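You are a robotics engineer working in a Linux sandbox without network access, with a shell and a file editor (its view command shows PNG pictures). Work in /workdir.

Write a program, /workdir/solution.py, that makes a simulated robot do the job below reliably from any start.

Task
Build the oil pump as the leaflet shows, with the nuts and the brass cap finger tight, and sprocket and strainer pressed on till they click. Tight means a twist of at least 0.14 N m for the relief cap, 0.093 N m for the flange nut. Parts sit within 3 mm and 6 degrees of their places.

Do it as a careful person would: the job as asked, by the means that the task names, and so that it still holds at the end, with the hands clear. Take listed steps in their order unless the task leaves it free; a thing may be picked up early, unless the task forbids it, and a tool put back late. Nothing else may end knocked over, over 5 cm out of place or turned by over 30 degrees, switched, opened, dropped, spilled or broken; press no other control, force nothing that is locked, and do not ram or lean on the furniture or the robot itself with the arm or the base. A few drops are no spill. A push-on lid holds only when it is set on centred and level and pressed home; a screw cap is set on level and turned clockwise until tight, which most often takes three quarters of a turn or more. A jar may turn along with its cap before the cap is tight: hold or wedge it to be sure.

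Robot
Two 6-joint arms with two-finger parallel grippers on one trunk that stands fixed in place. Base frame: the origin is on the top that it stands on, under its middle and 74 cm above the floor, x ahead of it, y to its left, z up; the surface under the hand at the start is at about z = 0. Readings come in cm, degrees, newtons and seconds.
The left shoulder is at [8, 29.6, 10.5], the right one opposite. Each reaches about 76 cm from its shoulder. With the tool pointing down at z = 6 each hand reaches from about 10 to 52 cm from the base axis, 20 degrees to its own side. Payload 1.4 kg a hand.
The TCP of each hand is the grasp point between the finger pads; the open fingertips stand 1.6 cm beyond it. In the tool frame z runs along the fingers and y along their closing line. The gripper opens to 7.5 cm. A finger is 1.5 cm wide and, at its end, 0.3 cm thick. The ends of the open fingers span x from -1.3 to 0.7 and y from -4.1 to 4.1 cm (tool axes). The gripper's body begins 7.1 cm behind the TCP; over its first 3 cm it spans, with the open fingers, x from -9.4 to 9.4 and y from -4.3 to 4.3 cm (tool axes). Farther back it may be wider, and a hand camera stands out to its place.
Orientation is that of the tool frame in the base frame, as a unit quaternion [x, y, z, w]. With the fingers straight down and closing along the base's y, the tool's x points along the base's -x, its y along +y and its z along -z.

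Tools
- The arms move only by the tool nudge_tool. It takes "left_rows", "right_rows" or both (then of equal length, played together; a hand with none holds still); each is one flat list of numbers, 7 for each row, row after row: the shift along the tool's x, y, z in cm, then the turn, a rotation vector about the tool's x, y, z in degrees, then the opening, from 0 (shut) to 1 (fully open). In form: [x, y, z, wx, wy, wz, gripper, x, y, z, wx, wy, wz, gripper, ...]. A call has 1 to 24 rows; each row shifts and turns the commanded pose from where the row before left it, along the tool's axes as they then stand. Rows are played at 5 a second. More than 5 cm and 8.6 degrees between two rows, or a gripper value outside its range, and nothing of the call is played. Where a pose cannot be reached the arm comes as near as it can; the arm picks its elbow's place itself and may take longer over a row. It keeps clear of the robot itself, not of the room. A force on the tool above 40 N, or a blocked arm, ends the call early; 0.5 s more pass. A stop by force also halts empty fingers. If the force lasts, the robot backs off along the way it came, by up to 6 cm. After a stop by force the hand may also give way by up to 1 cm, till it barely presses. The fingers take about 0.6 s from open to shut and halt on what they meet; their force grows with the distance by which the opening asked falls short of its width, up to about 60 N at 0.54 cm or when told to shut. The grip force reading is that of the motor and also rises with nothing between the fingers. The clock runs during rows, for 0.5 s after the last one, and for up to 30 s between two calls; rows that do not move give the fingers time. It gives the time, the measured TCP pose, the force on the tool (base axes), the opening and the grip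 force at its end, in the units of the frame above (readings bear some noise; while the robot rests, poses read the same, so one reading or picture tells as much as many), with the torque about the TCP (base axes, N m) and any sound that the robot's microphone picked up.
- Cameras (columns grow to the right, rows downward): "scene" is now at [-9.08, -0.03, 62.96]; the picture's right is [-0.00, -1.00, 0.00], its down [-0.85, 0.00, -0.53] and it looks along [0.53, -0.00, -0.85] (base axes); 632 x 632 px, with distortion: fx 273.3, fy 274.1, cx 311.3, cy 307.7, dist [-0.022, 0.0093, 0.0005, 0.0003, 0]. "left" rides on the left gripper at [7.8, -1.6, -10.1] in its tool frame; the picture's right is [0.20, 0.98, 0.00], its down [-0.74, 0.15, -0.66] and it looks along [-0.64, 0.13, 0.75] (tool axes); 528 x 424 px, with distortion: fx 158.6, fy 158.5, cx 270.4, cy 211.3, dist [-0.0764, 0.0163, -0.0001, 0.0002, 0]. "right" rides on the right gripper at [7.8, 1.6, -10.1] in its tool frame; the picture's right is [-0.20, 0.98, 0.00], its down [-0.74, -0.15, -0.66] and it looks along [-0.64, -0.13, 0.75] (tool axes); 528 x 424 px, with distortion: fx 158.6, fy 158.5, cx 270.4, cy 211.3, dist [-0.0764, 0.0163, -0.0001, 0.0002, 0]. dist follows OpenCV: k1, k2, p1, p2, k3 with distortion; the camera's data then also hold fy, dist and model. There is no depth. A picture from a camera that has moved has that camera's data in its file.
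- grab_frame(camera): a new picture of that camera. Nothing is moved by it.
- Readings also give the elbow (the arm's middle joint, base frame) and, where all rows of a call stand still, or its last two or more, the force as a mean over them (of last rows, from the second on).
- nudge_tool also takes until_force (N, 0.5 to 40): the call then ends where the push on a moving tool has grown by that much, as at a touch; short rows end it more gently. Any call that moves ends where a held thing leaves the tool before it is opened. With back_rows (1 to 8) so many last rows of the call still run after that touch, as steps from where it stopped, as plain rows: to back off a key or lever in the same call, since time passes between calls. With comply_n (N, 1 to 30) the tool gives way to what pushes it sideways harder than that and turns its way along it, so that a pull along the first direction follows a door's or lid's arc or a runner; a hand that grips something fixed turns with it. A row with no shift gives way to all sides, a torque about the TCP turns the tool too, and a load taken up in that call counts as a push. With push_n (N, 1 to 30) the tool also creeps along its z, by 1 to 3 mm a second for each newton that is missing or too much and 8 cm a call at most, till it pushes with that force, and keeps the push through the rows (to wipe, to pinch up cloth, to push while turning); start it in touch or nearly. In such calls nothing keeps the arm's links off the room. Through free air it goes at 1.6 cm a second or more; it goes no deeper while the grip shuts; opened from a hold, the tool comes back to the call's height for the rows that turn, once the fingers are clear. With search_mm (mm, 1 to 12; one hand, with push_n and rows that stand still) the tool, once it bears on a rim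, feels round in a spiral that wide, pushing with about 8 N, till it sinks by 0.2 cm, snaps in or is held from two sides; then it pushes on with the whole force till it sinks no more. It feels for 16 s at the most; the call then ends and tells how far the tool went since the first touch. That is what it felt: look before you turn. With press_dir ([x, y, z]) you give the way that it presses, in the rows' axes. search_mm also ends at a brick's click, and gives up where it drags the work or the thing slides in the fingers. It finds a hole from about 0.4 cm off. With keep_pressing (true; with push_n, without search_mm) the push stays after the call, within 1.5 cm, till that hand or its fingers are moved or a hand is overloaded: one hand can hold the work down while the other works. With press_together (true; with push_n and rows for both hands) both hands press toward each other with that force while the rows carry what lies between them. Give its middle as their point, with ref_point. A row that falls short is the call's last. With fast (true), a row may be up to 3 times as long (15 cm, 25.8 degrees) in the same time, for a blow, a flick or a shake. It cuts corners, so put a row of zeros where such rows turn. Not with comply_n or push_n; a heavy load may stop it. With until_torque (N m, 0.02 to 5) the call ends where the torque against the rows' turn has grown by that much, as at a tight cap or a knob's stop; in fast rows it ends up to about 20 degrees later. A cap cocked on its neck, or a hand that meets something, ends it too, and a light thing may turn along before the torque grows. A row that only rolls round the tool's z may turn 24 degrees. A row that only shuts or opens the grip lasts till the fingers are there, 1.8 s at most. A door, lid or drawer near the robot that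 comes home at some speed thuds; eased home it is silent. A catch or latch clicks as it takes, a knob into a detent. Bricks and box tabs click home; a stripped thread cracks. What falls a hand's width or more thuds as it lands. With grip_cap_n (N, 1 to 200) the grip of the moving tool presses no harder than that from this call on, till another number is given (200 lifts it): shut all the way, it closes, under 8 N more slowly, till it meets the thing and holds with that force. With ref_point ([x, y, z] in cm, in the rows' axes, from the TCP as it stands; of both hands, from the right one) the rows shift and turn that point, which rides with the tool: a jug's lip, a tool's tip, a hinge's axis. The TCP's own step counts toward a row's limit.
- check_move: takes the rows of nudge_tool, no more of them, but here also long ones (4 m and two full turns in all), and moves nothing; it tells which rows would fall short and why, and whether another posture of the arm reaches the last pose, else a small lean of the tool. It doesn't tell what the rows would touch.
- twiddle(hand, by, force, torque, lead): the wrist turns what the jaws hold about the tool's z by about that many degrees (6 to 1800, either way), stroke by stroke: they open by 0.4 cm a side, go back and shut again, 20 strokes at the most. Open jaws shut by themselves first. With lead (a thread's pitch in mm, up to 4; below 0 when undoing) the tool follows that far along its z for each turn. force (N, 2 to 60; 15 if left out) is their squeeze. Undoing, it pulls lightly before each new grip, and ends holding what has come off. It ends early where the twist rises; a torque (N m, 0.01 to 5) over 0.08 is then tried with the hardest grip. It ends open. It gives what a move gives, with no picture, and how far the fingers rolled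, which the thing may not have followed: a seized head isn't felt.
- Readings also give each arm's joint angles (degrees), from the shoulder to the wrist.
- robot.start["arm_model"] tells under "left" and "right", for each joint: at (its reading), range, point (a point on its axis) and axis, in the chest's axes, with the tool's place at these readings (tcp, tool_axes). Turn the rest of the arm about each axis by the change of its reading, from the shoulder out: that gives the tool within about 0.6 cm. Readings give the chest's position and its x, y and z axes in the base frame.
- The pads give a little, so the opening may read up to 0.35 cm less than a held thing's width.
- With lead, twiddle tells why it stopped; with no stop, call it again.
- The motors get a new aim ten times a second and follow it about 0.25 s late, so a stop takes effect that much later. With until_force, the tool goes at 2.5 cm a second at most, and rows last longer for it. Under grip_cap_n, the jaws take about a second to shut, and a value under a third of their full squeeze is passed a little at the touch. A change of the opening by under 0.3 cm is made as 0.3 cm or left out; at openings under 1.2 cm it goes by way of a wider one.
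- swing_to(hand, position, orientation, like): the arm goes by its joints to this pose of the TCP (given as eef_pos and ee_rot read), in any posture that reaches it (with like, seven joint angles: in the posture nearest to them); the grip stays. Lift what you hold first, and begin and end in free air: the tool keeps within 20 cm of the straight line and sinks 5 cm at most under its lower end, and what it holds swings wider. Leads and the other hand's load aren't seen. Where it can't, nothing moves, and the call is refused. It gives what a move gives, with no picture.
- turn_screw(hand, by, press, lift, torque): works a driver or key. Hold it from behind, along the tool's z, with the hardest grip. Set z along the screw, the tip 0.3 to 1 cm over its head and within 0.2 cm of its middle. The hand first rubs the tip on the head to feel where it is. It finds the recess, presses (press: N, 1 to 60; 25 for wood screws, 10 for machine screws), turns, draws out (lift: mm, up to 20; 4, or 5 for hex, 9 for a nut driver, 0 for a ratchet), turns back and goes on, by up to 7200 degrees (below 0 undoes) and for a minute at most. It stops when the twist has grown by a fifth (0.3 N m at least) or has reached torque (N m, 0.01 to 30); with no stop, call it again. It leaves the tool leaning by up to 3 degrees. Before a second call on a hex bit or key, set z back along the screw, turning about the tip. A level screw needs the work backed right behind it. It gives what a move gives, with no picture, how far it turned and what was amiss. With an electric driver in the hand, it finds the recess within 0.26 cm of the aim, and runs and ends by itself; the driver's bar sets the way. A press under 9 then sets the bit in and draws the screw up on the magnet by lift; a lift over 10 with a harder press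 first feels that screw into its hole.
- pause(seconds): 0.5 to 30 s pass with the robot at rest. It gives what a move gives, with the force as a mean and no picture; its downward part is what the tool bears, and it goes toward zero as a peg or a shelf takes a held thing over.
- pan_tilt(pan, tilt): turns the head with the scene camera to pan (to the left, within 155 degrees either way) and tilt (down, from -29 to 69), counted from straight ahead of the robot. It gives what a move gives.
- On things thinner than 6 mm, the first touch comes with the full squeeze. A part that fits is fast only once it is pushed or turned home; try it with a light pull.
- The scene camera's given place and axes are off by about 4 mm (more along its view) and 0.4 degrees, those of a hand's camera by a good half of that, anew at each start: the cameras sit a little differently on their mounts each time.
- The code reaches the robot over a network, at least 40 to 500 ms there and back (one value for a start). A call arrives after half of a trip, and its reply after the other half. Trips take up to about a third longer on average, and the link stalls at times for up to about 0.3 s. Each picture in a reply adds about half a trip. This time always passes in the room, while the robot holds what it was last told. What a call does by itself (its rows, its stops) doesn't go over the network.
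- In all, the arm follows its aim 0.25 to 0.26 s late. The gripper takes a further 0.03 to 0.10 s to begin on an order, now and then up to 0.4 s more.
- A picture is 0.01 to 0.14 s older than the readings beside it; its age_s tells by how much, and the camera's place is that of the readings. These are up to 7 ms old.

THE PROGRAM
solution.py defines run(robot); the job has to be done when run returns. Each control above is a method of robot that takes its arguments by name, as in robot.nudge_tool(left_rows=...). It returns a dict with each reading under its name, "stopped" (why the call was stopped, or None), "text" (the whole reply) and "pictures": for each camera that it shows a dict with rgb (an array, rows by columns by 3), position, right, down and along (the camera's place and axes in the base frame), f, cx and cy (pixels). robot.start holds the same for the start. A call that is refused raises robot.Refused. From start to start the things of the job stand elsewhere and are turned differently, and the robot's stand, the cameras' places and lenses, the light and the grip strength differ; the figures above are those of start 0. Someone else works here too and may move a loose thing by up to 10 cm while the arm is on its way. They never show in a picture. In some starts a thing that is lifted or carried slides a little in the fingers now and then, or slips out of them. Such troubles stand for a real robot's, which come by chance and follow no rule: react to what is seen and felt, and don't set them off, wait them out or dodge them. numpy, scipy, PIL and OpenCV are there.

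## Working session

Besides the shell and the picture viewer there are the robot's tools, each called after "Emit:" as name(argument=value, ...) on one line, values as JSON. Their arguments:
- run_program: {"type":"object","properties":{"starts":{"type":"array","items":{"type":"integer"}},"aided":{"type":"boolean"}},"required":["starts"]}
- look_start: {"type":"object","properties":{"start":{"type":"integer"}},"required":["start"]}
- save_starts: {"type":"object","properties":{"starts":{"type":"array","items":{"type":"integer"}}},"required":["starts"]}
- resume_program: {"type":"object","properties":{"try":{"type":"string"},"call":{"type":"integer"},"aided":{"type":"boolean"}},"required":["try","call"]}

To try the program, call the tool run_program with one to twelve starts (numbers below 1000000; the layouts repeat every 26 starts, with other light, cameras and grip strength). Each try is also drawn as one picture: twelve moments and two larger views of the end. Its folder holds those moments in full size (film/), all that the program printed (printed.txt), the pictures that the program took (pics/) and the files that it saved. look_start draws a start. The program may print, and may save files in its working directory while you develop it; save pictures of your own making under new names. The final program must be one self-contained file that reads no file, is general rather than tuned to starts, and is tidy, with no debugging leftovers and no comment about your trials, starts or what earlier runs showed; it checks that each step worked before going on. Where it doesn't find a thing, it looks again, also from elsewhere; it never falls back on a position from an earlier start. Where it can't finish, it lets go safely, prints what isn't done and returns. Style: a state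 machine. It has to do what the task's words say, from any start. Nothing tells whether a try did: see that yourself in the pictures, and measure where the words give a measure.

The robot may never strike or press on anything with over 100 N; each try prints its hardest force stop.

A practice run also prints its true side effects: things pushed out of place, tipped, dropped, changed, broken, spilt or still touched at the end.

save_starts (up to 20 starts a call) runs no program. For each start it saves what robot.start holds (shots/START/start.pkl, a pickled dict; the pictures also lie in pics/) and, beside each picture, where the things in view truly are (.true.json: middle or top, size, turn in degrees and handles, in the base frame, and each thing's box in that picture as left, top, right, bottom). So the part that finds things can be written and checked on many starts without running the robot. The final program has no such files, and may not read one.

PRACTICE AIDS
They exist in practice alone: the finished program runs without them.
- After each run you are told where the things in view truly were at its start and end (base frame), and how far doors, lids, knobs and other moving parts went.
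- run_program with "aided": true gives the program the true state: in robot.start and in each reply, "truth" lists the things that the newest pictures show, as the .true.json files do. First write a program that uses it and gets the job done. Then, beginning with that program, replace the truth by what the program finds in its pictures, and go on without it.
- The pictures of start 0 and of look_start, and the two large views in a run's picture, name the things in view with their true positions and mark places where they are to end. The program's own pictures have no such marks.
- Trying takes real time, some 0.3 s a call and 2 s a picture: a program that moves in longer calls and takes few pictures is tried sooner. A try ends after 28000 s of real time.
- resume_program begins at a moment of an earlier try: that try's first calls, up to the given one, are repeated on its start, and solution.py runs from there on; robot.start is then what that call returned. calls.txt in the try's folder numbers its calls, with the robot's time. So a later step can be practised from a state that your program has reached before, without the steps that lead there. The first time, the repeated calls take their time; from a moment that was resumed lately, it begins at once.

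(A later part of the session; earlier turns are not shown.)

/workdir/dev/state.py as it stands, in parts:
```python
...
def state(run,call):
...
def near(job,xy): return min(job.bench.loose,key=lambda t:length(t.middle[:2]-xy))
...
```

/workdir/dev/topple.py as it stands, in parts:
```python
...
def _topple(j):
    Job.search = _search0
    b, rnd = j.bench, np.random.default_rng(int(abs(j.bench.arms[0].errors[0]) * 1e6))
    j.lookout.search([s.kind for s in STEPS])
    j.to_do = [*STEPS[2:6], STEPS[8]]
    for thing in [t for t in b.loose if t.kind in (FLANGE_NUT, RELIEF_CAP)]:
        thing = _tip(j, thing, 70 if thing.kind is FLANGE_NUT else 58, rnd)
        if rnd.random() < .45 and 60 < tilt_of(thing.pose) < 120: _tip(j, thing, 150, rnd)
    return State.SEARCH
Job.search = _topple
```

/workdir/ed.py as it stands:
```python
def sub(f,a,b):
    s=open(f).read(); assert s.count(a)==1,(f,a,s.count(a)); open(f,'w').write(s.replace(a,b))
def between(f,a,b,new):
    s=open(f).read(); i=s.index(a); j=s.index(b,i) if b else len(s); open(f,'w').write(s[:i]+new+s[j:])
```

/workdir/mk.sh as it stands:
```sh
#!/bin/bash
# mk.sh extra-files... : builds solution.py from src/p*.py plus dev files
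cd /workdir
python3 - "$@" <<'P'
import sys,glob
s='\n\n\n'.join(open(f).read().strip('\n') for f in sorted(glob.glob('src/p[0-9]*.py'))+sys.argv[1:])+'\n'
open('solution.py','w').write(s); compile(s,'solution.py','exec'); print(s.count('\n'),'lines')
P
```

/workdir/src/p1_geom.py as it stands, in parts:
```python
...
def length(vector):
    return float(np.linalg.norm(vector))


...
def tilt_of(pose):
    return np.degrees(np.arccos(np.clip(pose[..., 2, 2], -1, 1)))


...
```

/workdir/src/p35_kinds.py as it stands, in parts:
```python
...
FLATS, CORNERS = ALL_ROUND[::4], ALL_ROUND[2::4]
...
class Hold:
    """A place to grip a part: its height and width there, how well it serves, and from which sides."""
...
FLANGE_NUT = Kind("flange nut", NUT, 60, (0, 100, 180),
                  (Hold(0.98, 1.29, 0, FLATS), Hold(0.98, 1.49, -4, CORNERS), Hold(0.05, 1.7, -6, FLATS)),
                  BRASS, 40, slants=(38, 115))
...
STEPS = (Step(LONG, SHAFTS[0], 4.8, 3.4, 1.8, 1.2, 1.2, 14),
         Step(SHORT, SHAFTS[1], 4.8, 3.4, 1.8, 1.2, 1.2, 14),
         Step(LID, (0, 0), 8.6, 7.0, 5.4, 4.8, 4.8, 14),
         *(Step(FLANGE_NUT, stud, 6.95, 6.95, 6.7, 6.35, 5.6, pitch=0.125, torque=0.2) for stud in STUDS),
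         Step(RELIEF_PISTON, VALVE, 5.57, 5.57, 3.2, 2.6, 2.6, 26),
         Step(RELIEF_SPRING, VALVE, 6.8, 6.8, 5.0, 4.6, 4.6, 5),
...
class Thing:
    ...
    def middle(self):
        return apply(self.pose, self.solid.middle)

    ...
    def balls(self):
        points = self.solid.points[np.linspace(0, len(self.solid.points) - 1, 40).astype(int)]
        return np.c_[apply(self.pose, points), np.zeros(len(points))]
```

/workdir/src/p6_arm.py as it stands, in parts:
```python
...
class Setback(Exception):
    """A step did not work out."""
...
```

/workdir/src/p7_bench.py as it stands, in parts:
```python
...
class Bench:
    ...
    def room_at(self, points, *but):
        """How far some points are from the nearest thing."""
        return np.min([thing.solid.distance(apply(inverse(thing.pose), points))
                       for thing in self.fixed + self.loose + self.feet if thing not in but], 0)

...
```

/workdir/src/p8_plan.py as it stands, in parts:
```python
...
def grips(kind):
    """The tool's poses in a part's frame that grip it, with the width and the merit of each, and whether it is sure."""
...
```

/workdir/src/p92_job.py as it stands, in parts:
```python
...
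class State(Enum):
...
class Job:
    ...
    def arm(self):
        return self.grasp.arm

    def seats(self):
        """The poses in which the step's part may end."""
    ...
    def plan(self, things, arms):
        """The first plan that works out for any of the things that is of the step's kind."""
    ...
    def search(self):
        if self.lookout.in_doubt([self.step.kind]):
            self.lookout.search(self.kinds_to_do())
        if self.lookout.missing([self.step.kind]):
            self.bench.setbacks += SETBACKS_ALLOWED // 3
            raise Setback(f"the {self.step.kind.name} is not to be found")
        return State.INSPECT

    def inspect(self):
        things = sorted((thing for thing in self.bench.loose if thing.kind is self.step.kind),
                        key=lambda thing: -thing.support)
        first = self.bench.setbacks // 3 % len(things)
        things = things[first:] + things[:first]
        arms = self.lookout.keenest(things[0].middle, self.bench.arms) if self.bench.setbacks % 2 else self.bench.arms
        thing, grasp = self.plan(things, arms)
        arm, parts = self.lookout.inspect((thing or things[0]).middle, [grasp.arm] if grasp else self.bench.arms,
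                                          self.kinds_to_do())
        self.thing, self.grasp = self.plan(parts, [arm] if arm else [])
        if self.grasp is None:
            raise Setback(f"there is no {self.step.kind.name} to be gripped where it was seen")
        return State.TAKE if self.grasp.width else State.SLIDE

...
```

View /workdir/tmp/nutid.png

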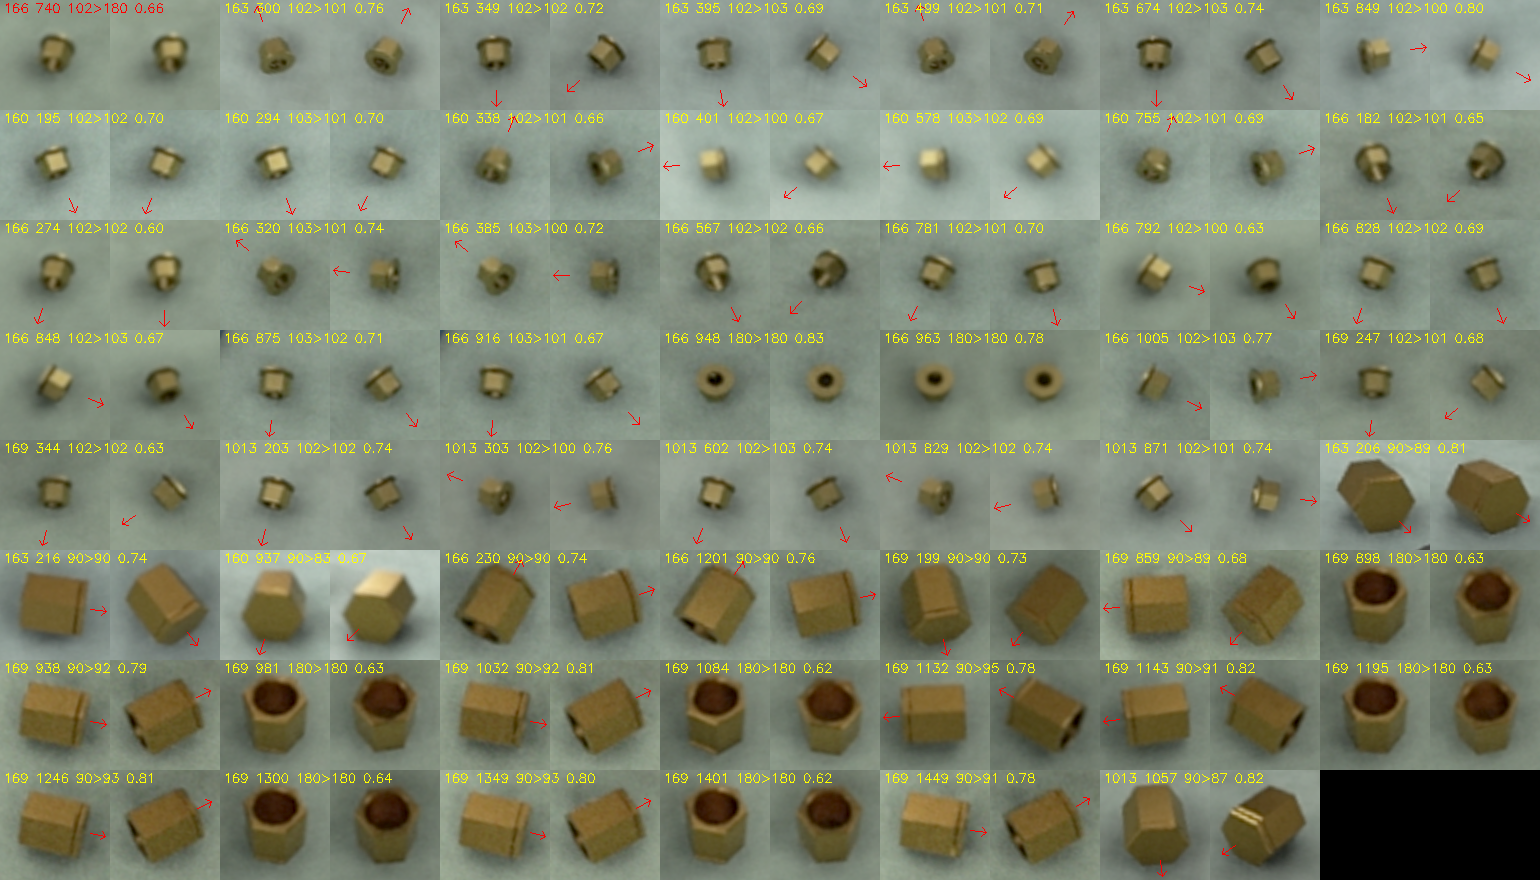

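```bash
cd /workdir && cat > dev/n17.py <<'E'
import sys; sys.path.insert(0,'/workdir/dev')
from state import *
def tell(job,g):
    if g is None: return 'none'
    seat=length(g.target[:3,3]-job.seats()[0,:3,3])<.1
    return f"{g.arm.name[0]} L{180-tilt_of(g.tool):.0f} w{g.width} m{g.merit:.1f} "+('SEAT' if seat else f"relay {g.target[:2,3].round()} tilt {tilt_of(g.target):.0f}")
for run,call,xy,done,sb in (('037_start166',793,(33,-20),5,2),('037_start166',804,(33,-20),5,2),('037_start169',517,(18,29),4,0),('037_start169',529,(18,29),4,1)):
    job=state(run,call); job.to_do=list(STEPS[done:]); b=job.bench; b.setbacks=sb; t=near(job,xy); print(run,call,t.middle.round(1),[x.middle[:2].round().tolist() for x in b.loose if x.kind is FLANGE_NUT], 'room',b.room_at(t.balls()[:,:3],t).min().round(1))
    for arms in (b.arms,b.arms[:1],b.arms[1:]): print('  ',[a.name for a in arms],tell(job,job.plan([t],arms)[1]))
E
python3 dev/n17.py; awk -F'[][ ]' '$2>=757 && $2<=798' runs/037_start166/trace.txt | grep -v bearings | cut -c1-120
```

```text
037_start166 793 [ 32.9 -20.2   0.8] [[33.0, -20.0]] room 2.9
   ['right', 'left'] l L60 w1.49 m-8.7 relay [26. -4.] tilt 38
   ['right'] r L60 w1.49 m-8.7 relay [26. -4.] tilt 38
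   ['left'] l L60 w1.49 m-9.0 relay [26. -4.] tilt 38
037_start166 804 [ 32.8 -20.1   0.8] [[33.0, -20.0]] room 2.7
   ['right', 'left'] r L67 w1.49 m-8.5 relay [26. -4.] tilt 38
   ['right'] r L67 w1.49 m-8.5 relay [26. -4.] tilt 38
   ['left'] l L93 w0.0 m-1.2 relay [ 31. -13.] tilt 100
037_start169 517 [18.1 29.2  0.5] [[18.0, 29.0]] room 3.2
[757 1024] STOP stopped in row 1 (left hand): the held thing left the tool; the commanded pose is now the measured one
[757 1024] !! SETBACK Setback stopped in row 1 (left hand): the held thing left the tool; the commanded pose is now the 
[757 1024] == RECOVER flange nut
[760 1028] == SEARCH flange nut
[760 1028] == INSPECT flange nut
[768 1066]   inspect [36.0, -24.0] left []
[768 1066] !! SETBACK Setback there is no flange nut to be gripped where it was seen []
[768 1066] == RECOVER flange nut
[771 1070] == SEARCH flange nut
[785 1088]   inspect [32.0, -20.0] right [('flange nut', [32.93, -20.19, 0.76], 101, 0.7)]
[785 1088] == INSPECT flange nut
[796 1106]   inspect [33.0, -20.0] left [('flange nut', [32.84, -20.05, 0.78], 100, 0.63)]
[798 1112]   grasp left lean 91.35 w 0.0 0.0 merit -1.23 q [63.0, 49.0, 57.0, 41.0, 87.0, 2.0] [62.0, 32.0, 87.0, 28.0, 
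[798 1112] == SLIDE flange nutTraceback (most recent call last):
  File "/workdir/dev/n17.py", line 9, in <module>
    for arms in (b.arms,b.arms[:1],b.arms[1:]): print('  ',[a.name for a in arms],tell(job,job.plan([t],arms)[1]))
                                                                                           ~~~~~~~~^^^^^^^^^^
  File "/workdir/src/p92_job.py", line 90, in plan
    if self.bench.has_way(grasp.arm, thing.pose @ grasp.tool):
       ~~~~~~~~~~~~~~~~~~^^^^^^^^^^^^^^^^^^^^^^^^^^^^^^^^^^^^
  File "/workdir/src/p7_bench.py", line 133, in has_way
    return bool(self.route(arm, arm.joints_at(backed_off(tool)), arm.joints_at(corrected)))
                ~~~~~~~~~~^^^^^^^^^^^^^^^^^^^^^^^^^^^^^^^^^^^^^^^^^^^^^^^^^^^^^^^^^^^^^^^^
  File "/workdir/src/p7_bench.py", line 123, in route
    if any(not other.is_parked for other in self.arms if other is not arm) or arm.is_allowed(way, further):
                                                                              ~~~~~~~~~~~~~~^^^^^^^^^^^^^^
  File "/workdir/src/p6_arm.py", line 125, in is_allowed
    self.set_opening(self.opening)
    ~~~~~~~~~~~~~~~~^^^^^^^^^^^^^^
  File "/workdir/src/p6_arm.py", line 210, in set_opening
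    self.follow([self.aim], **options)
    ~~~~~~~~~~~^^^^^^^^^^^^^^^^^^^^^^^
  File "/workdir/src/p6_arm.py", line 138, in follow
    self._play(path[first:first + ROWS_IN_CALL + 1], options)
    ~~~~~~~~~~^^^^^^^^^^^^^^^^^^^^^^^^^^^^^^^^^^^^^^^^^^^^^^^
  File "/workdir/src/p6_arm.py", line 142, in _play
    reply = self.robot.nudge_tool(**{self.name + "_rows": rows.ravel().tolist()}, **options)
            ^^^^^^^^^^^^^^^^^^^^^
AttributeError: 'Robot' object has no attribute 'nudge_tool'
```

```bash
cd /workdir && python3 - <<'E'
from ed import *
J='src/p92_job.py'
sub(J,'''        if self.grasp is None:
            raise Setback(f"there is no''','''        if self.grasp is None or (grasp and grasp.width and not self.grasp.width):
            raise Setback(f"there is no''')
T='dev/topple.py'
sub(T,"    for thing in [t for t in b.loose","    holds = FLANGE_NUT.holds; FLANGE_NUT.holds += (Hold(0.05, 1.7, -8, CORNERS),); grips.cache_clear()\n    for thing in [t for t in b.loose")
sub(T,"rnd.random() < .45","rnd.random() < .55")
sub(T,"    return State.SEARCH\n","    FLANGE_NUT.holds = holds; grips.cache_clear()\n    return State.SEARCH\n")
sub(T,"    j.lookout.search([s.kind for s in STEPS])\n    j.to_do = [*STEPS[2:6], STEPS[8]]\n","    j.to_do = [*STEPS[2:6], STEPS[8]]\n    j.lookout.search([s.kind for s in STEPS])\n")
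E
./mk.sh dev/trace.py dev/topple.py
```

```text
2717 lines
```

Emit:
run_program(starts=[169,158,171,174,178,180], aided=true)

```text
start 169: the program ran to its end; ended at 1422 s after 1036 calls; force stops 0; side effects: none; picture: runs/038_start169/film.png
truly, at the start (base frame, cm): long shaft gear middle [24.5, 80.4, 3.7], turned 78.0 degrees; pump cover middle [10.9, 49.8, 1.1], turned 39.0 degrees; relief piston middle [4.7, 16.4, 2.1], turned 151.0 degrees; relief spring middle [16.2, 13.7, 1.3], turned 177.0 degrees; flange nut middle [17.9, 29.1, 0.6], turned 14.0 degrees; flange nut middle [26.2, 14.2, 0.6], turned 108.0 degrees; flange nut middle [24.9, 6.0, 0.6], turned 101.0 degrees; relief cap middle [20.1, 0.5, 1.5], turned -42.0 degrees; drive sprocket middle [21.9, 69.6, 0.7], turned -104.0 degrees; oil strainer middle [9.2, 64.2, 1.6], turned 35.0 degrees; leaflet middle [49.8, 50.4, 13.3], turned -77.0 degrees; engine oil bottle middle [63.0, -20.0, 10.2], turned -89.0 degrees
truly, at the end (base frame, cm): long shaft gear middle [24.5, 80.4, 3.7], turned 78.0 degrees; short shaft gear middle [14.6, 38.5, 2.4], turned 128.0 degrees; pump cover middle [29.0, 41.1, 5.9], turned -90.0 degrees; relief piston middle [4.7, 16.4, 2.1], turned 151.0 degrees; relief spring middle [16.2, 13.7, 1.3], turned 177.0 degrees; flange nut middle [25.5, 37.6, 6.2], turned 75.0 degrees; flange nut middle [29.0, 45.2, 6.2], turned -145.0 degrees; flange nut middle [32.5, 37.6, 6.2], turned -43.0 degrees; relief cap middle [29.0, 32.8, 6.3], turned 114.0 degrees; drive sprocket middle [21.9, 69.6, 0.7], turned -104.0 degrees; oil strainer middle [9.2, 64.2, 1.6], turned 35.0 degrees; leaflet middle [49.8, 50.4, 13.3], turned -77.0 degrees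; engine oil bottle middle [63.0, -20.0, 10.2], turned -89.0 degrees
Setback in INSPECT: there is no flange nut to be gripped where it was seen
Setback in INSPECT: there is no flange nut to be gripped where it was seen
The pump is built.

start 158: the program ran to its end; ended at 915 s after 743 calls; force stops 0; side effects: none; picture: runs/038_start158/film.png
truly, at the start (base frame, cm): long shaft gear middle [62.7, 13.5, 3.7], turned 51.0 degrees; short shaft gear middle [49.8, -3.2, 2.4], turned 22.0 degrees; pump cover middle [47.6, 28.7, 1.1], turned -80.0 degrees; relief piston middle [21.0, -8.7, 2.1], turned -157.0 degrees; relief spring middle [26.2, 8.7, 1.3], turned -29.0 degrees; flange nut middle [11.2, -11.7, 0.6], turned -165.0 degrees; flange nut middle [33.1, -20.1, 0.6], turned 93.0 degrees; flange nut middle [36.5, -13.1, 0.6], turned 10.0 degrees; relief cap middle [34.4, -2.5, 1.5], turned -142.0 degrees; drive sprocket middle [25.9, 17.4, 0.7], turned 150.0 degrees; oil strainer middle [55.6, 43.4, 1.6], turned 58.0 degrees; leaflet middle [63.0, -14.5, 13.3], turned -131.0 degrees; engine oil bottle middle [23.3, -58.7, 10.2], turned -134.0 degrees
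truly, at the end (base frame, cm): long shaft gear middle [62.7, 13.5, 3.7], turned 51.0 degrees; short shaft gear middle [49.8, -3.2, 2.4], turned 22.0 degrees; pump cover middle [42.4, 8.5, 5.9], turned -135.0 degrees; relief piston middle [21.0, -8.7, 2.1], turned -157.0 degrees; relief spring middle [26.2, 8.7, 1.3], turned -29.0 degrees; flange nut middle [45.4, 11.5, 6.2], turned -100.0 degrees; flange nut middle [42.5, 3.6, 6.2], turned 67.0 degrees; flange nut middle [20.3, -28.5, 0.8], turned -109.0 degrees; relief cap middle [38.1, -17.0, 1.3], turned -144.0 degrees; drive sprocket middle [25.9, 17.4, 0.7], turned 150.0 degrees; oil strainer middle [55.6, 43.4, 1.6], turned 58.0 degrees; engine oil bottle middle [23.3, -58.7, 10.2], turned -134.0 degrees
Setback in SCREW: stopped in row 5 (left hand): the held thing left the tool; the commanded pose is now the measured one
Setback in SCREW: stopped in row 6 (left hand): the held thing left the tool; the commanded pose is now the measured one
Setback in SCREW: stopped in row 5 (left hand): the held thing left the tool; the commanded pose is now the measured one
Setback in SCREW: stopped in row 6 (left hand): the held thing left the tool; the commanded pose is now the measured one
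Not done: flange nut, flange nut, relief cap

start 171: the program ran to its end; ended at 2126 s after 1260 calls; force stops 0; side effects: none; picture: runs/038_start171/film.png
truly, at the start (base frame, cm): long shaft gear middle [20.8, 78.0, 3.7], turned -57.0 degrees; short shaft gear middle [53.3, 53.4, 2.4], turned -136.0 degrees; pump cover middle [23.1, 44.0, 1.1], turned 77.0 degrees; relief piston middle [23.1, 15.7, 2.1], turned -15.0 degrees; relief spring middle [49.7, 15.7, 1.3], turned 106.0 degrees; flange nut middle [51.1, 11.0, 0.6], turned -179.0 degrees; flange nut middle [55.0, 26.8, 0.6], turned 9.0 degrees; flange nut middle [42.7, 19.5, 0.6], turned -46.0 degrees; relief cap middle [29.8, 5.1, 1.5], turned 158.0 degrees; drive sprocket middle [35.8, 50.4, 0.7], turned 76.0 degrees; oil strainer middle [8.9, 55.5, 1.6], turned 179.0 degrees; engine oil bottle middle [73.0, -25.0, 10.2], turned -89.0 degrees
truly, at the end (base frame, cm): long shaft gear middle [20.8, 78.0, 3.7], turned -57.0 degrees; short shaft gear middle [53.3, 53.4, 2.4], turned -136.0 degrees; pump cover middle [39.0, 36.0, 5.9], turned -90.0 degrees; relief piston middle [23.1, 15.7, 2.1], turned -15.0 degrees; relief spring middle [49.7, 15.7, 1.3], turned 106.0 degrees; flange nut middle [35.5, 32.6, 6.2], turned 151.0 degrees; flange nut middle [42.5, 32.6, 6.2], turned 33.0 degrees; flange nut middle [39.0, 40.2, 6.2], turned 110.0 degrees; relief cap middle [39.0, 27.8, 6.3], turned -135.0 degrees; drive sprocket middle [35.8, 50.4, 0.7], turned 76.0 degrees; oil strainer middle [8.9, 55.5, 1.6], turned 179.0 degrees
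The pump is built.

start 174: the program ran to its end; ended at 1382 s after 1037 calls; force stops 1, the hardest at 40 N; side effects: none; picture: runs/038_start174/film.png
truly, at the start (base frame, cm): long shaft gear middle [32.1, 63.0, 3.7], turned 164.0 degrees; short shaft gear middle [35.6, 59.6, 1.8], turned -88.0 degrees; pump cover middle [52.7, 58.5, 1.1], turned -83.0 degrees; relief piston middle [17.4, 28.0, 2.1], turned 150.0 degrees; relief spring middle [29.6, 19.3, 1.3], turned -113.0 degrees; flange nut middle [24.5, 7.2, 0.6], turned -141.0 degrees; flange nut middle [21.1, 12.8, 0.6], turned -111.0 degrees; flange nut middle [40.9, 18.6, 0.6], turned -56.0 degrees; relief cap middle [49.9, 12.4, 1.5], turned -140.0 degrees; drive sprocket middle [21.8, 75.2, 0.7], turned 137.0 degrees; oil strainer middle [25.9, 39.3, 1.6], turned 149.0 degrees; engine oil bottle middle [73.0, -20.0, 10.2], turned -89.0 degrees; leaflet middle [70.8, 47.6, 13.3], turned -91.0 degrees
truly, at the end (base frame, cm): long shaft gear middle [32.1, 63.0, 3.7], turned 164.0 degrees; short shaft gear middle [35.6, 59.6, 1.8], turned -88.0 degrees; pump cover middle [39.1, 41.1, 5.9], turned -90.0 degrees; relief piston middle [17.4, 28.0, 2.1], turned 150.0 degrees; relief spring middle [29.6, 19.3, 1.3], turned -113.0 degrees; flange nut middle [35.5, 37.6, 6.2], turned -76.0 degrees; flange nut middle [42.5, 37.6, 6.2], turned -75.0 degrees; relief cap middle [39.0, 32.8, 6.3], turned -120.0 degrees; drive sprocket middle [21.8, 75.2, 0.7], turned 137.0 degrees; oil strainer middle [25.9, 39.3, 1.6], turned 149.0 degrees
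Setback in SEARCH: stopped in row 1 (left hand): the force on the tool passed its limit at 40 N (the readings are from after the stop); the commanded pose is now the measured one
The pump is built.

start 178: the program ran to its end; ended at 1519 s after 1093 calls; force stops 0; side effects: none; picture: runs/038_start178/film.png
truly, at the start (base frame, cm): long shaft gear middle [59.1, 48.3, 3.7], turned -147.0 degrees; short shaft gear middle [48.7, 32.4, 2.4], turned -118.0 degrees; pump cover middle [32.7, 42.2, 1.1], turned -16.0 degrees; relief piston middle [29.5, 19.7, 2.1], turned 130.0 degrees; relief spring middle [35.1, -1.5, 1.3], turned -169.0 degrees; flange nut middle [24.1, 21.6, 0.6], turned -145.0 degrees; flange nut middle [13.5, -13.8, 0.6], turned 79.0 degrees; flange nut middle [15.1, 3.3, 0.6], turned 45.0 degrees; relief cap middle [23.1, -4.4, 1.5], turned -117.0 degrees; drive sprocket middle [52.2, 43.7, 0.7], turned -108.0 degrees; oil strainer middle [60.3, 11.9, 1.6], turned -123.0 degrees; engine oil bottle middle [23.3, -51.6, 10.2], turned -134.0 degrees; leaflet middle [63.0, -7.5, 13.3], turned -138.0 degrees
truly, at the end (base frame, cm): long shaft gear middle [59.1, 48.3, 3.7], turned -147.0 degrees; short shaft gear middle [48.7, 32.4, 2.4], turned -118.0 degrees; pump cover middle [42.4, 15.6, 5.9], turned -135.0 degrees; relief piston middle [29.5, 19.7, 2.1], turned 130.0 degrees; relief spring middle [35.1, -1.5, 1.3], turned -169.0 degrees; flange nut middle [37.5, 15.6, 6.2], turned 120.0 degrees; flange nut middle [45.4, 18.5, 6.2], turned 141.0 degrees; flange nut middle [42.5, 10.7, 6.2], turned -42.0 degrees; relief cap middle [36.6, 9.8, 6.3], turned 151.0 degrees; drive sprocket middle [52.2, 43.7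, 0.7], turned -108.0 degrees; oil strainer middle [60.3, 11.9, 1.6], turned -123.0 degrees; engine oil bottle middle [23.3, -51.6, 10.2], turned -134.0 degrees
The pump is built.

start 180: the program ran to its end; ended at 2648 s after 1748 calls; force stops 0; side effects: none; picture: runs/038_start180/film.png
truly, at the start (base frame, cm): long shaft gear middle [11.5, 16.6, 3.7], turned 174.0 degrees; short shaft gear middle [42.2, 0.4, 2.4], turned -40.0 degrees; pump cover middle [20.1, -2.6, 1.1], turned 92.0 degrees; relief piston middle [66.9, -18.6, 2.1], turned 13.0 degrees; relief spring middle [31.1, -29.3, 1.3], turned -72.0 degrees; flange nut middle [65.0, -32.8, 0.6], turned 27.0 degrees; flange nut middle [43.9, -30.3, 0.6], turned 55.0 degrees; flange nut middle [67.0, -39.6, 0.6], turned 55.0 degrees; relief cap middle [53.6, -23.1, 1.5], turned -150.0 degrees; drive sprocket middle [29.8, -13.8, 0.7], turned 116.0 degrees; oil strainer middle [45.0, 17.7, 1.6], turned 18.0 degrees; white grease can middle [25.5, 56.6, 9.7], turned -44.0 degrees; white grease can cap middle [25.5, 56.6, 18.7], turned -44.0 degrees; leaflet middle [71.5, -0.7, 13.3], turned -38.0 degrees
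truly, at the end (base frame, cm): long shaft gear middle [11.5, 16.6, 3.7], turned 174.0 degrees; short shaft gear middle [42.2, 0.4, 2.4], turned -40.0 degrees; pump cover middle [44.4, -10.6, 5.9], turned -45.0 degrees; relief piston middle [66.9, -18.6, 2.1], turned 13.0 degrees; relief spring middle [31.1, -29.3, 1.3], turned -72.0 degrees; flange nut middle [49.4, -10.5, 6.2], turned 93.0 degrees; flange nut middle [44.5, -15.5, 6.2], turned -119.0 degrees; flange nut middle [41.6, -7.6, 6.2], turned 143.0 degrees; relief cap middle [50.3, -16.4, 6.3], turned -164.0 degrees; drive sprocket middle [29.8, -13.8, 0.7], turned 116.0 degrees; oil strainer middle [45.0, 17.7, 1.6], turned 18.0 degrees; white grease can middle [25.5, 56.6, 9.7], turned -44.0 degrees
The pump is built.
```

```bash
cd /workdir; cp bak/solution_2145.py solution.py; for s in 169 158 171 174 178 180; do echo "-- $s"; W=75 ./tr 038_start$s 0 9000 | grep -E 'TIP|grasp|!!|SET_IN' | sed -E 's/ q \[.*//; s/grasp //; s/merit.*//; s/== //; s/\(T,\[[^]]*\],[-0-9]*,/(/' | tr '\n' '|'; echo; done; echo; W=150 ./tr 038_start158 540 745 'bearings|inhand|bear ' | tail -75
```

```text
-- 169
192 TIPPED 58 (90)|192 CANNOT TIP cap 150|245 TIPPED 70 (103)|295 TIPPED 70 (103)|295 CANNOT TIP nut 150|305 CANNOT TIP nut 70|317 left lean 0 w 2.35 4.15 |329 SET_IN cover|368 left lean 60 w 1.49 3.29 |408 left lean 7.5 w 1.29 3.09 |418 SET_IN nut|539 right lean 60 w 1.49 3.29 |576 left lean 7.5 w 1.29 3.09 |588 SET_IN nut|709 !!  there is no nut to be gripped where it was seen []|721 !!  there is no nut to be gripped where it was seen []|737 right lean 37.5 w 1.29 3.09 |777 left lean 7.5 w 1.29 3.09 |787 SET_IN nut|904 left lean 45 w 3.04 4.84 |945 left lean 7.5 w 2.63 4.43 |957 SET_IN cap|
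-- 158
171 CANNOT TIP nut 70|210 TIPPED 70 (102)|253 TIPPED 70 (102)|253 CANNOT TIP nut 150|304 TIPPED 58 (90)|304 CANNOT TIP cap 150|317 left lean 0 w 2.35 4.15 |329 SET_IN cover|376 left lean 7.5 w 1.29 3.09 |388 SET_IN nut|519 right lean 82.5 w 1.49 3.29 |558 left lean 7.5 w 1.29 3.09 |568 SET_IN nut|695 !!  stopped in row 5 (left hand): the held thing left the tool; the com|709 !!  stopped in row 6 (left hand): the held thing left the tool; the com|723 !!  stopped in row 5 (left hand): the held thing left the tool; the com|737 !!  stopped in row 6 (left hand): the held thing left the tool; the com|
-- 171
195 TIPPED 58 (90)|246 TIPPED 150 (180)|294 TIPPED 70 (102)|339 TIPPED 70 (102)|386 TIPPED 150 |434 TIPPED 70 |447 left lean 0 w 2.35 4.15 |459 SET_IN cover|497 left lean 60 w 1.49 3.29 |533 left lean 7.5 w 1.29 3.09 |545 SET_IN nut|669 right lean 75 w 1.49 3.29 |708 left lean 7.5 w 1.29 3.09 |718 SET_IN nut|842 right lean 157.5 w 1.7 3.5 |880 left lean 75 w 1.49 3.29 |915 right lean 7.5 w 1.29 3.09 |956 left lean 7.5 w 1.29 3.09 |966 SET_IN nut|1085 left lean 150 w 2.63 4.43 |1127 right lean 60 w 3.04 4.84 |1169 left lean 7.5 w 2.63 4.43 |1181 SET_IN cap|
-- 174
185 TIPPED 58 (90)|195 CANNOT TIP cap 150|195 CANNOT TIP nut 70|239 TIPPED 70 (102)|288 TIPPED 150 (180)|326 left lean 45 w 2.35 4.15 |363 left lean 7.5 w 2.35 4.15 |374 SET_IN cover|412 left lean 7.5 w 1.29 3.09 |424 SET_IN nut|540 left lean 45 w 1.29 1.89 |574 left lean 7.5 w 1.29 3.09 |585 SET_IN nut|704 left lean 157.5 w 1.7 3.5 |742 right lean 75 w 1.49 3.29 |778 left lean 7.5 w 1.29 3.09 |789 SET_IN nut|907 right lean 67.5 w 3.04 4.84 |949 left lean 7.5 w 2.63 4.43 |959 SET_IN cap|
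-- 178
162 CANNOT TIP nut 70|210 TIPPED 58 (90)|257 TIPPED 70 (102)|305 TIPPED 70 (102)|349 TIPPED 150 (180)|361 left lean 0 w 2.35 4.15 |372 SET_IN cover|417 left lean 7.5 w 1.29 3.09 |434 SET_IN nut|563 right lean 150 w 1.7 3.5 |601 left lean 75 w 1.49 3.29 |640 left lean 7.5 w 1.29 3.09 |651 SET_IN nut|782 left lean 67.5 w 1.49 3.29 |824 left lean 7.5 w 1.29 3.09 |834 SET_IN nut|953 left lean 37.5 w 3.04 4.84 |991 left lean 7.5 w 2.63 4.43 |1001 SET_IN cap|
-- 180
211 TIPPED 70 (102)|258 TIPPED 150 (180)|305 TIPPED 70 (102)|346 TIPPED 150 (180)|396 TIPPED 70 (102)|445 TIPPED 150 (180)|494 TIPPED 58 (90)|537 TIPPED 150 (180)|550 right lean 22.5 w 2.35 4.15 |562 SET_IN cover|613 left lean 157.5 w 1.7 2.8 |652 right lean 75 w 1.49 3.29 |693 left lean 30 w 1.29 3.09 |705 SET_IN nut|891 right lean 157.5 w 1.7 3.5 |926 left lean 60 w 1.49 3.29 |962 left lean 7.5 w 1.29 3.09 |998 right lean 15 w 1.29 3.09 |1009 SET_IN nut|1298 right lean 150 w 1.7 3.5 |1334 left lean 82.5 w 1.49 3.29 |1374 right lean 7.5 w 1.29 3.09 |1386 SET_IN nut|1515 right lean 150 w 2.63 4.43 |1555 left lean 52.5 w 3.04 4.84 |1590 right lean 15 w 2.63 4.43 |1602 SET_IN cap|

542 lowered [0,-.04,.31] -> [.21,.45,.08,1.16,-.61,.18] [.1,-.3,1.4,.02]
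556 inspect [26,-1] left [(nut,[25.76,-1.25,.53],0,.67)]
558 grasp left lean 7.5 w 1.29 3.09 merit 3.92 q [59,25,96,47,94,28] [38,42,56,69,89,-8] to [42.26,3.68,5.6]
558 == TAKE nut
568 took [.69,.69,.68,.69,.66] 1.22 slip [-.05,-0,.01]
568 == SET_IN nut
585 lowered [.05,.01,.33] -> [.08,-.01,-.86,-.55,-.71,.14] [-2.8,1.9,3.9,-.05]
586 height 6.21 .11 6.07 (T,[42.5,3.6,6.9],75,0)
591 thread True [(8.69,5.6),(8.77,8.5),(8.89,-.9),(8.99,-5.5),(8.87,4.9)]
591 == LET_GO nut
594 == SCREW nut
598 seated [.73,.58,.58] (131,6.35,[.01,.01,.23,.02,.02,-.79]) (T,[42.5,3.6,6.9],0,0)
604 stroke fast -127 w 1.22 1.22 tq -.04 [.5,-1.7,2.3,.06] [-.02,-.1,.5]
610 stroke fast 180 w 1.22 1.22 tq .06 [5.3,-4.5,4.3,.09] [-.09,-.2,.13]
613 seated [.79,.68,.69] (122,6.29,[0,0,.05,.02,-.04,-2.09]) (T,[42.5,3.6,6.8],53,0)
617 stroke fast 180 w 1.22 1.22 tq -.02 [7.1,-5.8,4.6,.08] [-.03,-.08,.36]
623 stroke fast 180 w 1.22 1.22 tq -.07 [6.1,-5,3.7,.06] [-.2,-.31,.15]
626 seated [.8,.7,.71] (122,6.18,[0,.01,.02,0,-.04,-3.42]) (T,[42.5,3.6,6.6],53,0)
631 stroke fast -180 w 1.22 1.22 tq .03 [-5.4,3.9,.1,.07] [-.02,-.01,.14]
638 stroke fast -180 w 1.22 1.22 tq -.01 [-.2,.3,1.3,.06] [-.09,-.16,.06]
641 seated [.81,.6,.6] (122,6.07,[.01,.01,.01,-.02,-0,-4.91]) (T,[42.5,3.6,6.5],53,0)
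645 stroke fast 180 w 1.22 1.22 tq .07 [5.8,-5.1,5.2,.1] [-.09,-.21,.34]
652 stroke fast -180 w 1.22 1.22 tq -.05 [-5.8,3.6,.1,.09] [-.09,-.11,.11]
655 seated [.79,.49,.51] (122,5.92,[.01,0,-.03,-.01,-.02,-4.58]) (T,[42.5,3.6,6.4],54,0)
660 stroke fast 180 w 1.22 1.22 tq .01 [-.3,.4,2.1,.06] [-.07,-.08,.38]
666 stroke fast 180 w 1.25 1.22 tq -.07 [-4.3,4.5,-1,.07] [-.17,-.18,.05]
669 seated [.8,.48,.47] (111,5.8,[0,-.03,.02,.04,-.01,3.15]) (T,[42.5,3.6,6.3],57,0)
674 stroke fast 180 w 1.25 1.22 tq .04 [5.4,-6,3.5,.05] [-.05,-.2,.03]
680 stroke fast -179 w 1.25 1.33 tq .07 [-5.4,3.6,-.3,.15] [-.03,-.01,.24]
683 seated [.78,.54,.55] (109,5.69,[0,-.02,.02,.04,-.01,3.43]) (T,[42.5,3.6,6.2],68,0)
688 stroke fast 180 w 1.33 1.33 tq .06 [1.5,-1,.5,.14] [.04,.01,.14]
695 STOP stopped in row 5 (left hand): the held thing left the tool; the commanded pose is now the measured one
695 stroke fast stop -99 w 1.33 0 tq .1 [.2,.4,-.3,-.01] [0,0,0]
695 !!  stopped in row 5 (left hand): the held thing left the tool; the commanded pose is now the measured one [screw:2338,swing:2309,_mv:2663,move:13
698 == CHECK nut
699 seated [.66,.66,.66,.66] (117,5.68,[0,0,.06,.02,.05,2.36]) (T,[42.5,3.6,6.2],68,0)
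699 == SCREW nut
704 seated [.8,.66,.66] (102,5.63,[.01,-.01,-.05,-0,.02,8.3]) (T,[42.5,3.6,6.2],68,0)
709 STOP stopped in row 6 (left hand): the held thing left the tool; the commanded pose is now the measured one
709 stroke fast stop -103 w 1.3 0 tq .17 [-.6,.5,.6,.05] [0,0,0]
709 !!  stopped in row 6 (left hand): the held thing left the tool; the commanded pose is now the measured one [screw:2338,swing:2309,_mv:2663,move:13
712 == CHECK nut
713 seated [.65,.65,.65,.65] (120,5.7,[-.02,0,.07,.02,-0,-1.09]) (T,[42.5,3.6,6.2],68,0)
713 == SCREW nut
718 seated [.79,.53,.54] (109,5.64,[.01,-.01,-.06,.01,.03,.14]) (T,[42.5,3.6,6.2],68,0)
723 STOP stopped in row 5 (left hand): the held thing left the tool; the commanded pose is now the measured one
723 stroke fast stop -95 w 1.33 0 tq .06 [.1,-.1,-.8,.05] [0,0,0]
723 !!  stopped in row 5 (left hand): the held thing left the tool; the commanded pose is now the measured one [screw:2338,swing:2309,_mv:2663,move:13
726 == CHECK nut
727 seated [.67,.67,.68,.68] (117,5.67,[.01,0,.03,-.01,.05,3.21]) (T,[42.5,3.6,6.2],67,0)
727 == SCREW nut
732 seated [.71,.62,.64] (113,5.76,[-.02,-0,.09,.02,-.03,2.6]) (T,[42.5,3.6,6.2],67,0)
737 STOP stopped in row 6 (left hand): the held thing left the tool; the commanded pose is now the measured one
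737 stroke fast stop -102 w 1.28 0 tq -.04 [-1.9,.7,.1,-.03] [0,0,0]
737 !!  stopped in row 6 (left hand): the held thing left the tool; the commanded pose is now the measured one [screw:2338,swing:2309,_mv:2663,move:13
740 == CHECK nut
741 seated [.66,.66,.65,.64] (112,5.65,[-.02,.03,-.11,-.02,-.05,.67]) (T,[42.5,3.6,6.2],67,0)
741 == FINISH nut
743 END 887.19 68.16
```

```bash
cd /workdir && cat > dev/strokes.py <<'E'
import sys,glob,re
for d in sorted(sum([glob.glob(f'/workdir/runs/{a}_start*') for a in sys.argv[1:]],[])):
    out=[];cur=None
    for l in open(d+'/trace.txt'):
        if '== SCREW' in l: cur=['C' if 'cap' in l else 'N']; out.append(cur); w0=9
        elif '== ' in l: cur=None
        elif cur and 'stroke' in l:
            m=re.search(r'stroke (\w+) (stop)? ?(-?\d+) w ([\d.]+) ([\d.]+)',l); a,b=float(m[4]),float(m[5]); w0=min(w0,a)
            c=m[1][0]; c=c.upper() if m[2] else c
            cur.append(c+('0' if b<.5 else '~' if b>w0+.06 else ''))
    print(d.split('/')[-1].replace('_start','/'),' '.join(re.sub(r'f{3,}(?![~0])',lambda m:f'{len(m[0])}',''.join(c)) for c in out))
E
python3 dev/strokes.py 032 034 037 038; W=130 ./tr 038_start180 1009 1290 'bearings|inhand|bear ' | sed -n '1,45p'
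```

```text
032/108 N11F~S N11F~S N11F~S C5FS
032/109 N11FS N17FS N11FS C5FS
032/111 N11FS N11FS N11FS C5FS
032/112 N11FS Nfff~f~13FS N11FS C8FS
032/113 N17FS N11S N11FS C5FS
032/114 N11FS N11FS N11FS C5FS
032/115 N11F~S N11FS N11F~S C5FS
032/116 N11FS N15f~10f~7sS N11F~S C5FS
032/118 N11FS N11FS N11FS C6S
032/119 N11FS N11FS N11FS C5FS
032/120 N17FS N17FS N12FS C5FS
032/143 N11FS N11FS N11FS C5FS
034/121 N11FS Nfff~5f~fff~ff~3FS N11FS C5FS
034/122 N11F~S N11FS N11F~S C5FS
034/123 N11FS N11F~S N11FS C5FS
034/124 N11F~S N35FS N11FS C5FS
034/125 N11FS N11FS N11FS C5FS
034/127 N11F~S N11FS N11FS C5FS
034/128 N17FS N22f~12f~FS N11FS C17S
034/131 N17FS N35FS N11FS C5FS
034/132 N11FS N11FS N11F~S C5FS
034/136 N11FS N17FS N11FS C5FS
034/140 N11FS N11FS N11FS C5FS
034/152 N11FS N11FS N11FS C5FS
037/1013 N17FS N11f~5FS N11FS C5FS
037/157 N17FS N35S N11FS C5FS
037/160 N11F~S N11F~S N11F~S C5FS
037/163 N11FS N11FS N11FS C5FS
037/166 N11FS N11FS N11FS C5FS
037/169 N11FS N11F~S N11FS
038/158 N11FS N11f~f~F0 NF0 NF0 NF0
038/169 N11FS N11FS N11FS C5FS
038/171 N11FS N11FS N11FS C5FS
038/174 N11FS N11FS N11FS C5FS
038/178 N11FS N11FS N11FS C6FS
038/180 N17FS N35FS N11FS C17S
1009 took [.69,.68,.69,.68,.69] 1.22 slip [.1,0,.02]
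1009 == SET_IN nut
1029 lowered [.02,-.09,.44] -> [-.05,-.13,-.64,-.02,-.41,-.09] [3.4,1.3,6.3,-.02]
1030 height 6.42 .01 6.35 (T,[49.4,-10.5,6.9],105,0)
1035 thread True [(8.23,2.9),(8.19,6.2),(8.26,-4.1),(8.34,-8.4),(8.32,3.4)]
1035 == LET_GO nut
1038 == SCREW nut
1042 seated [.76,.64,.64] (130,6.26,[0,0,-.09,0,-.04,-5.56]) (T,[49.4,-10.5,6.9],30,0)
1046 stroke fast -37 w 1.24 1.24 tq .02 [-8.7,-4.4,.3,.03] [.03,-.18,.2]
1051 stroke fast -60 w 1.24 1.24 tq -.01 [-8.5,-4.6,.1,-.02] [.01,-.07,.4]
1054 seated [.74,.66,.61] (117,6.33,[.01,-0,.11,.02,.04,1.48]) (T,[49.4,-10.5,6.8],-67,0)
1057 stroke fast -60 w 1.24 1.24 tq .05 [7.1,3.2,4.7,.06] [-.13,.1,.47]
1062 stroke fast -60 w 1.24 1.24 tq .03 [-7,-4.6,-.5,.09] [-.04,.04,.41]
1065 seated [.73,.67,.67] (124,6.29,[0,-0,.01,-.03,0,-1.39]) (T,[49.4,-10.5,6.8],173,0)
1069 stroke fast -60 w 1.24 1.24 tq .02 [-5.9,-4,-3.1,.05] [-.1,.16,.1]
1075 stroke fast -60 w 1.24 1.24 tq .01 [6.6,3.3,3.3,.07] [-.03,-0,.25]
1078 seated [.74,.59,.58] (125,6.35,[-.02,.02,.1,-.06,-.07,-5.38]) (T,[49.4,-10.5,6.8],54,0)
1081 stroke fast -60 w 1.24 1.24 tq -.05 [7.7,3.4,4.1,.08] [.08,-.01,.5]
1086 stroke fast -60 w 1.24 1.24 tq -.02 [-7.2,-4.7,-.3,.03] [.02,-.08,.37]
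1089 seated [.73,.62,.61] (124,6.24,[-0,-0,-.07,-.03,-.02,-2.69]) (T,[49.4,-10.5,6.7],-67,0)
1094 stroke fast -60 w 1.24 1.24 tq -.06 [-3.6,-2.1,.1,.05] [-.04,.04,.25]
1099 stroke fast -60 w 1.24 1.24 tq .03 [-5.1,-2.9,-.3,.09] [.04,-.07,.42]
1102 seated [.74,.61,.61] (119,6.22,[-.01,0,.03,-.03,-.04,1.27]) (T,[49.4,-10.5,6.7],173,0)
1105 stroke fast -60 w 1.24 1.24 tq 0 [3.4,1.3,3.7,.06] [.02,.07,.4]
1110 stroke fast -60 w 1.24 1.24 tq .03 [4.8,2.2,2.9,.06] [-.01,.07,.36]
1113 seated [.75,.58,.6] (123,6.21,[-.01,.01,.03,0,-.04,.92]) (T,[49.4,-10.5,6.6],53,0)
1117 stroke fast -60 w 1.24 1.24 tq -.08 [-7.6,-4.5,-1.9,.07] [-.1,.12,.11]
1122 stroke fast -60 w 1.24 1.24 tq .02 [-5.7,-3.7,-.4,.07] [.01,-.05,.33]
1125 seated [.74,.62,.63] (124,6.01,[.01,-.01,-.16,.04,-.03,-.42]) (T,[49.4,-10.5,6.6],-66,0)
1130 stroke fast -60 w 1.24 1.24 tq -.05 [-5.1,-3.7,0,.07] [-.12,.05,.24]
1135 stroke fast -60 w 1.24 1.24 tq .04 [-2.7,-.8,-.2,.05] [-.05,.02,.38]
1138 seated [.73,.6,.63] (124,6.09,[0,-0,.12,-.04,-0,-1.08]) (T,[49.4,-10.5,6.6],173,0)
1143 stroke fast -60 w 1.24 1.24 tq .07 [-7.7,-4.8,-.5,.08] [-.01,-.14,.09]
1149 stroke fast -60 w 1.24 1.24 tq -.05 [.8,.5,1.2,.06] [-0,.01,.13]
1152 seated [.74,.58,.6] (125,5.99,[0,-0,-.05,0,-.01,.89]) (T,[49.4,-10.5,6.5],54,0)
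1155 stroke fast -60 w 1.24 1.24 tq -.02 [-1.9,-.2,1.3,.09] [-.1,-0,.22]
1160 stroke fast -60 w 1.24 1.24 tq -.03 [.6,-.4,2,.07] [-.09,.09,.47]
1163 seated [.74,.64,.65] (124,5.91,[0,0,-.03,.01,-.03,-1.16]) (T,[49.4,-10.5,6.5],-67,0)
1167 stroke fast -60 w 1.24 1.24 tq -.07 [-7.9,-4.2,-.2,.09] [-.09,-.06,.21]
1173 stroke fast -60 w 1.24 1.24 tq .02 [2.9,1.6,2.8,.08] [-.02,.06,.35]
1176 seated [.73,.64,.64] (125,5.92,[0,-0,.05,.01,.01,-.74]) (T,[49.4,-10.5,6.4],174,0)
1181 stroke fast -60 w 1.24 1.24 tq .02 [-6.8,-4.2,.1,.09] [-.11,-.01,.2]
1188 stroke fast -60 w 1.24 1.24 tq -.04 [-4.5,-2.3,-.3,.04] [-.01,.02,.19]
1191 seated [.74,.58,.57] (121,5.87,[.01,-.01,-0,-.03,.03,2.13]) (T,[49.4,-10.5,6.4],53,0)
1196 stroke fast -60 w 1.24 1.24 tq .06 [-7.8,-4,.2,.04] [-.06,-.07,.25]
```

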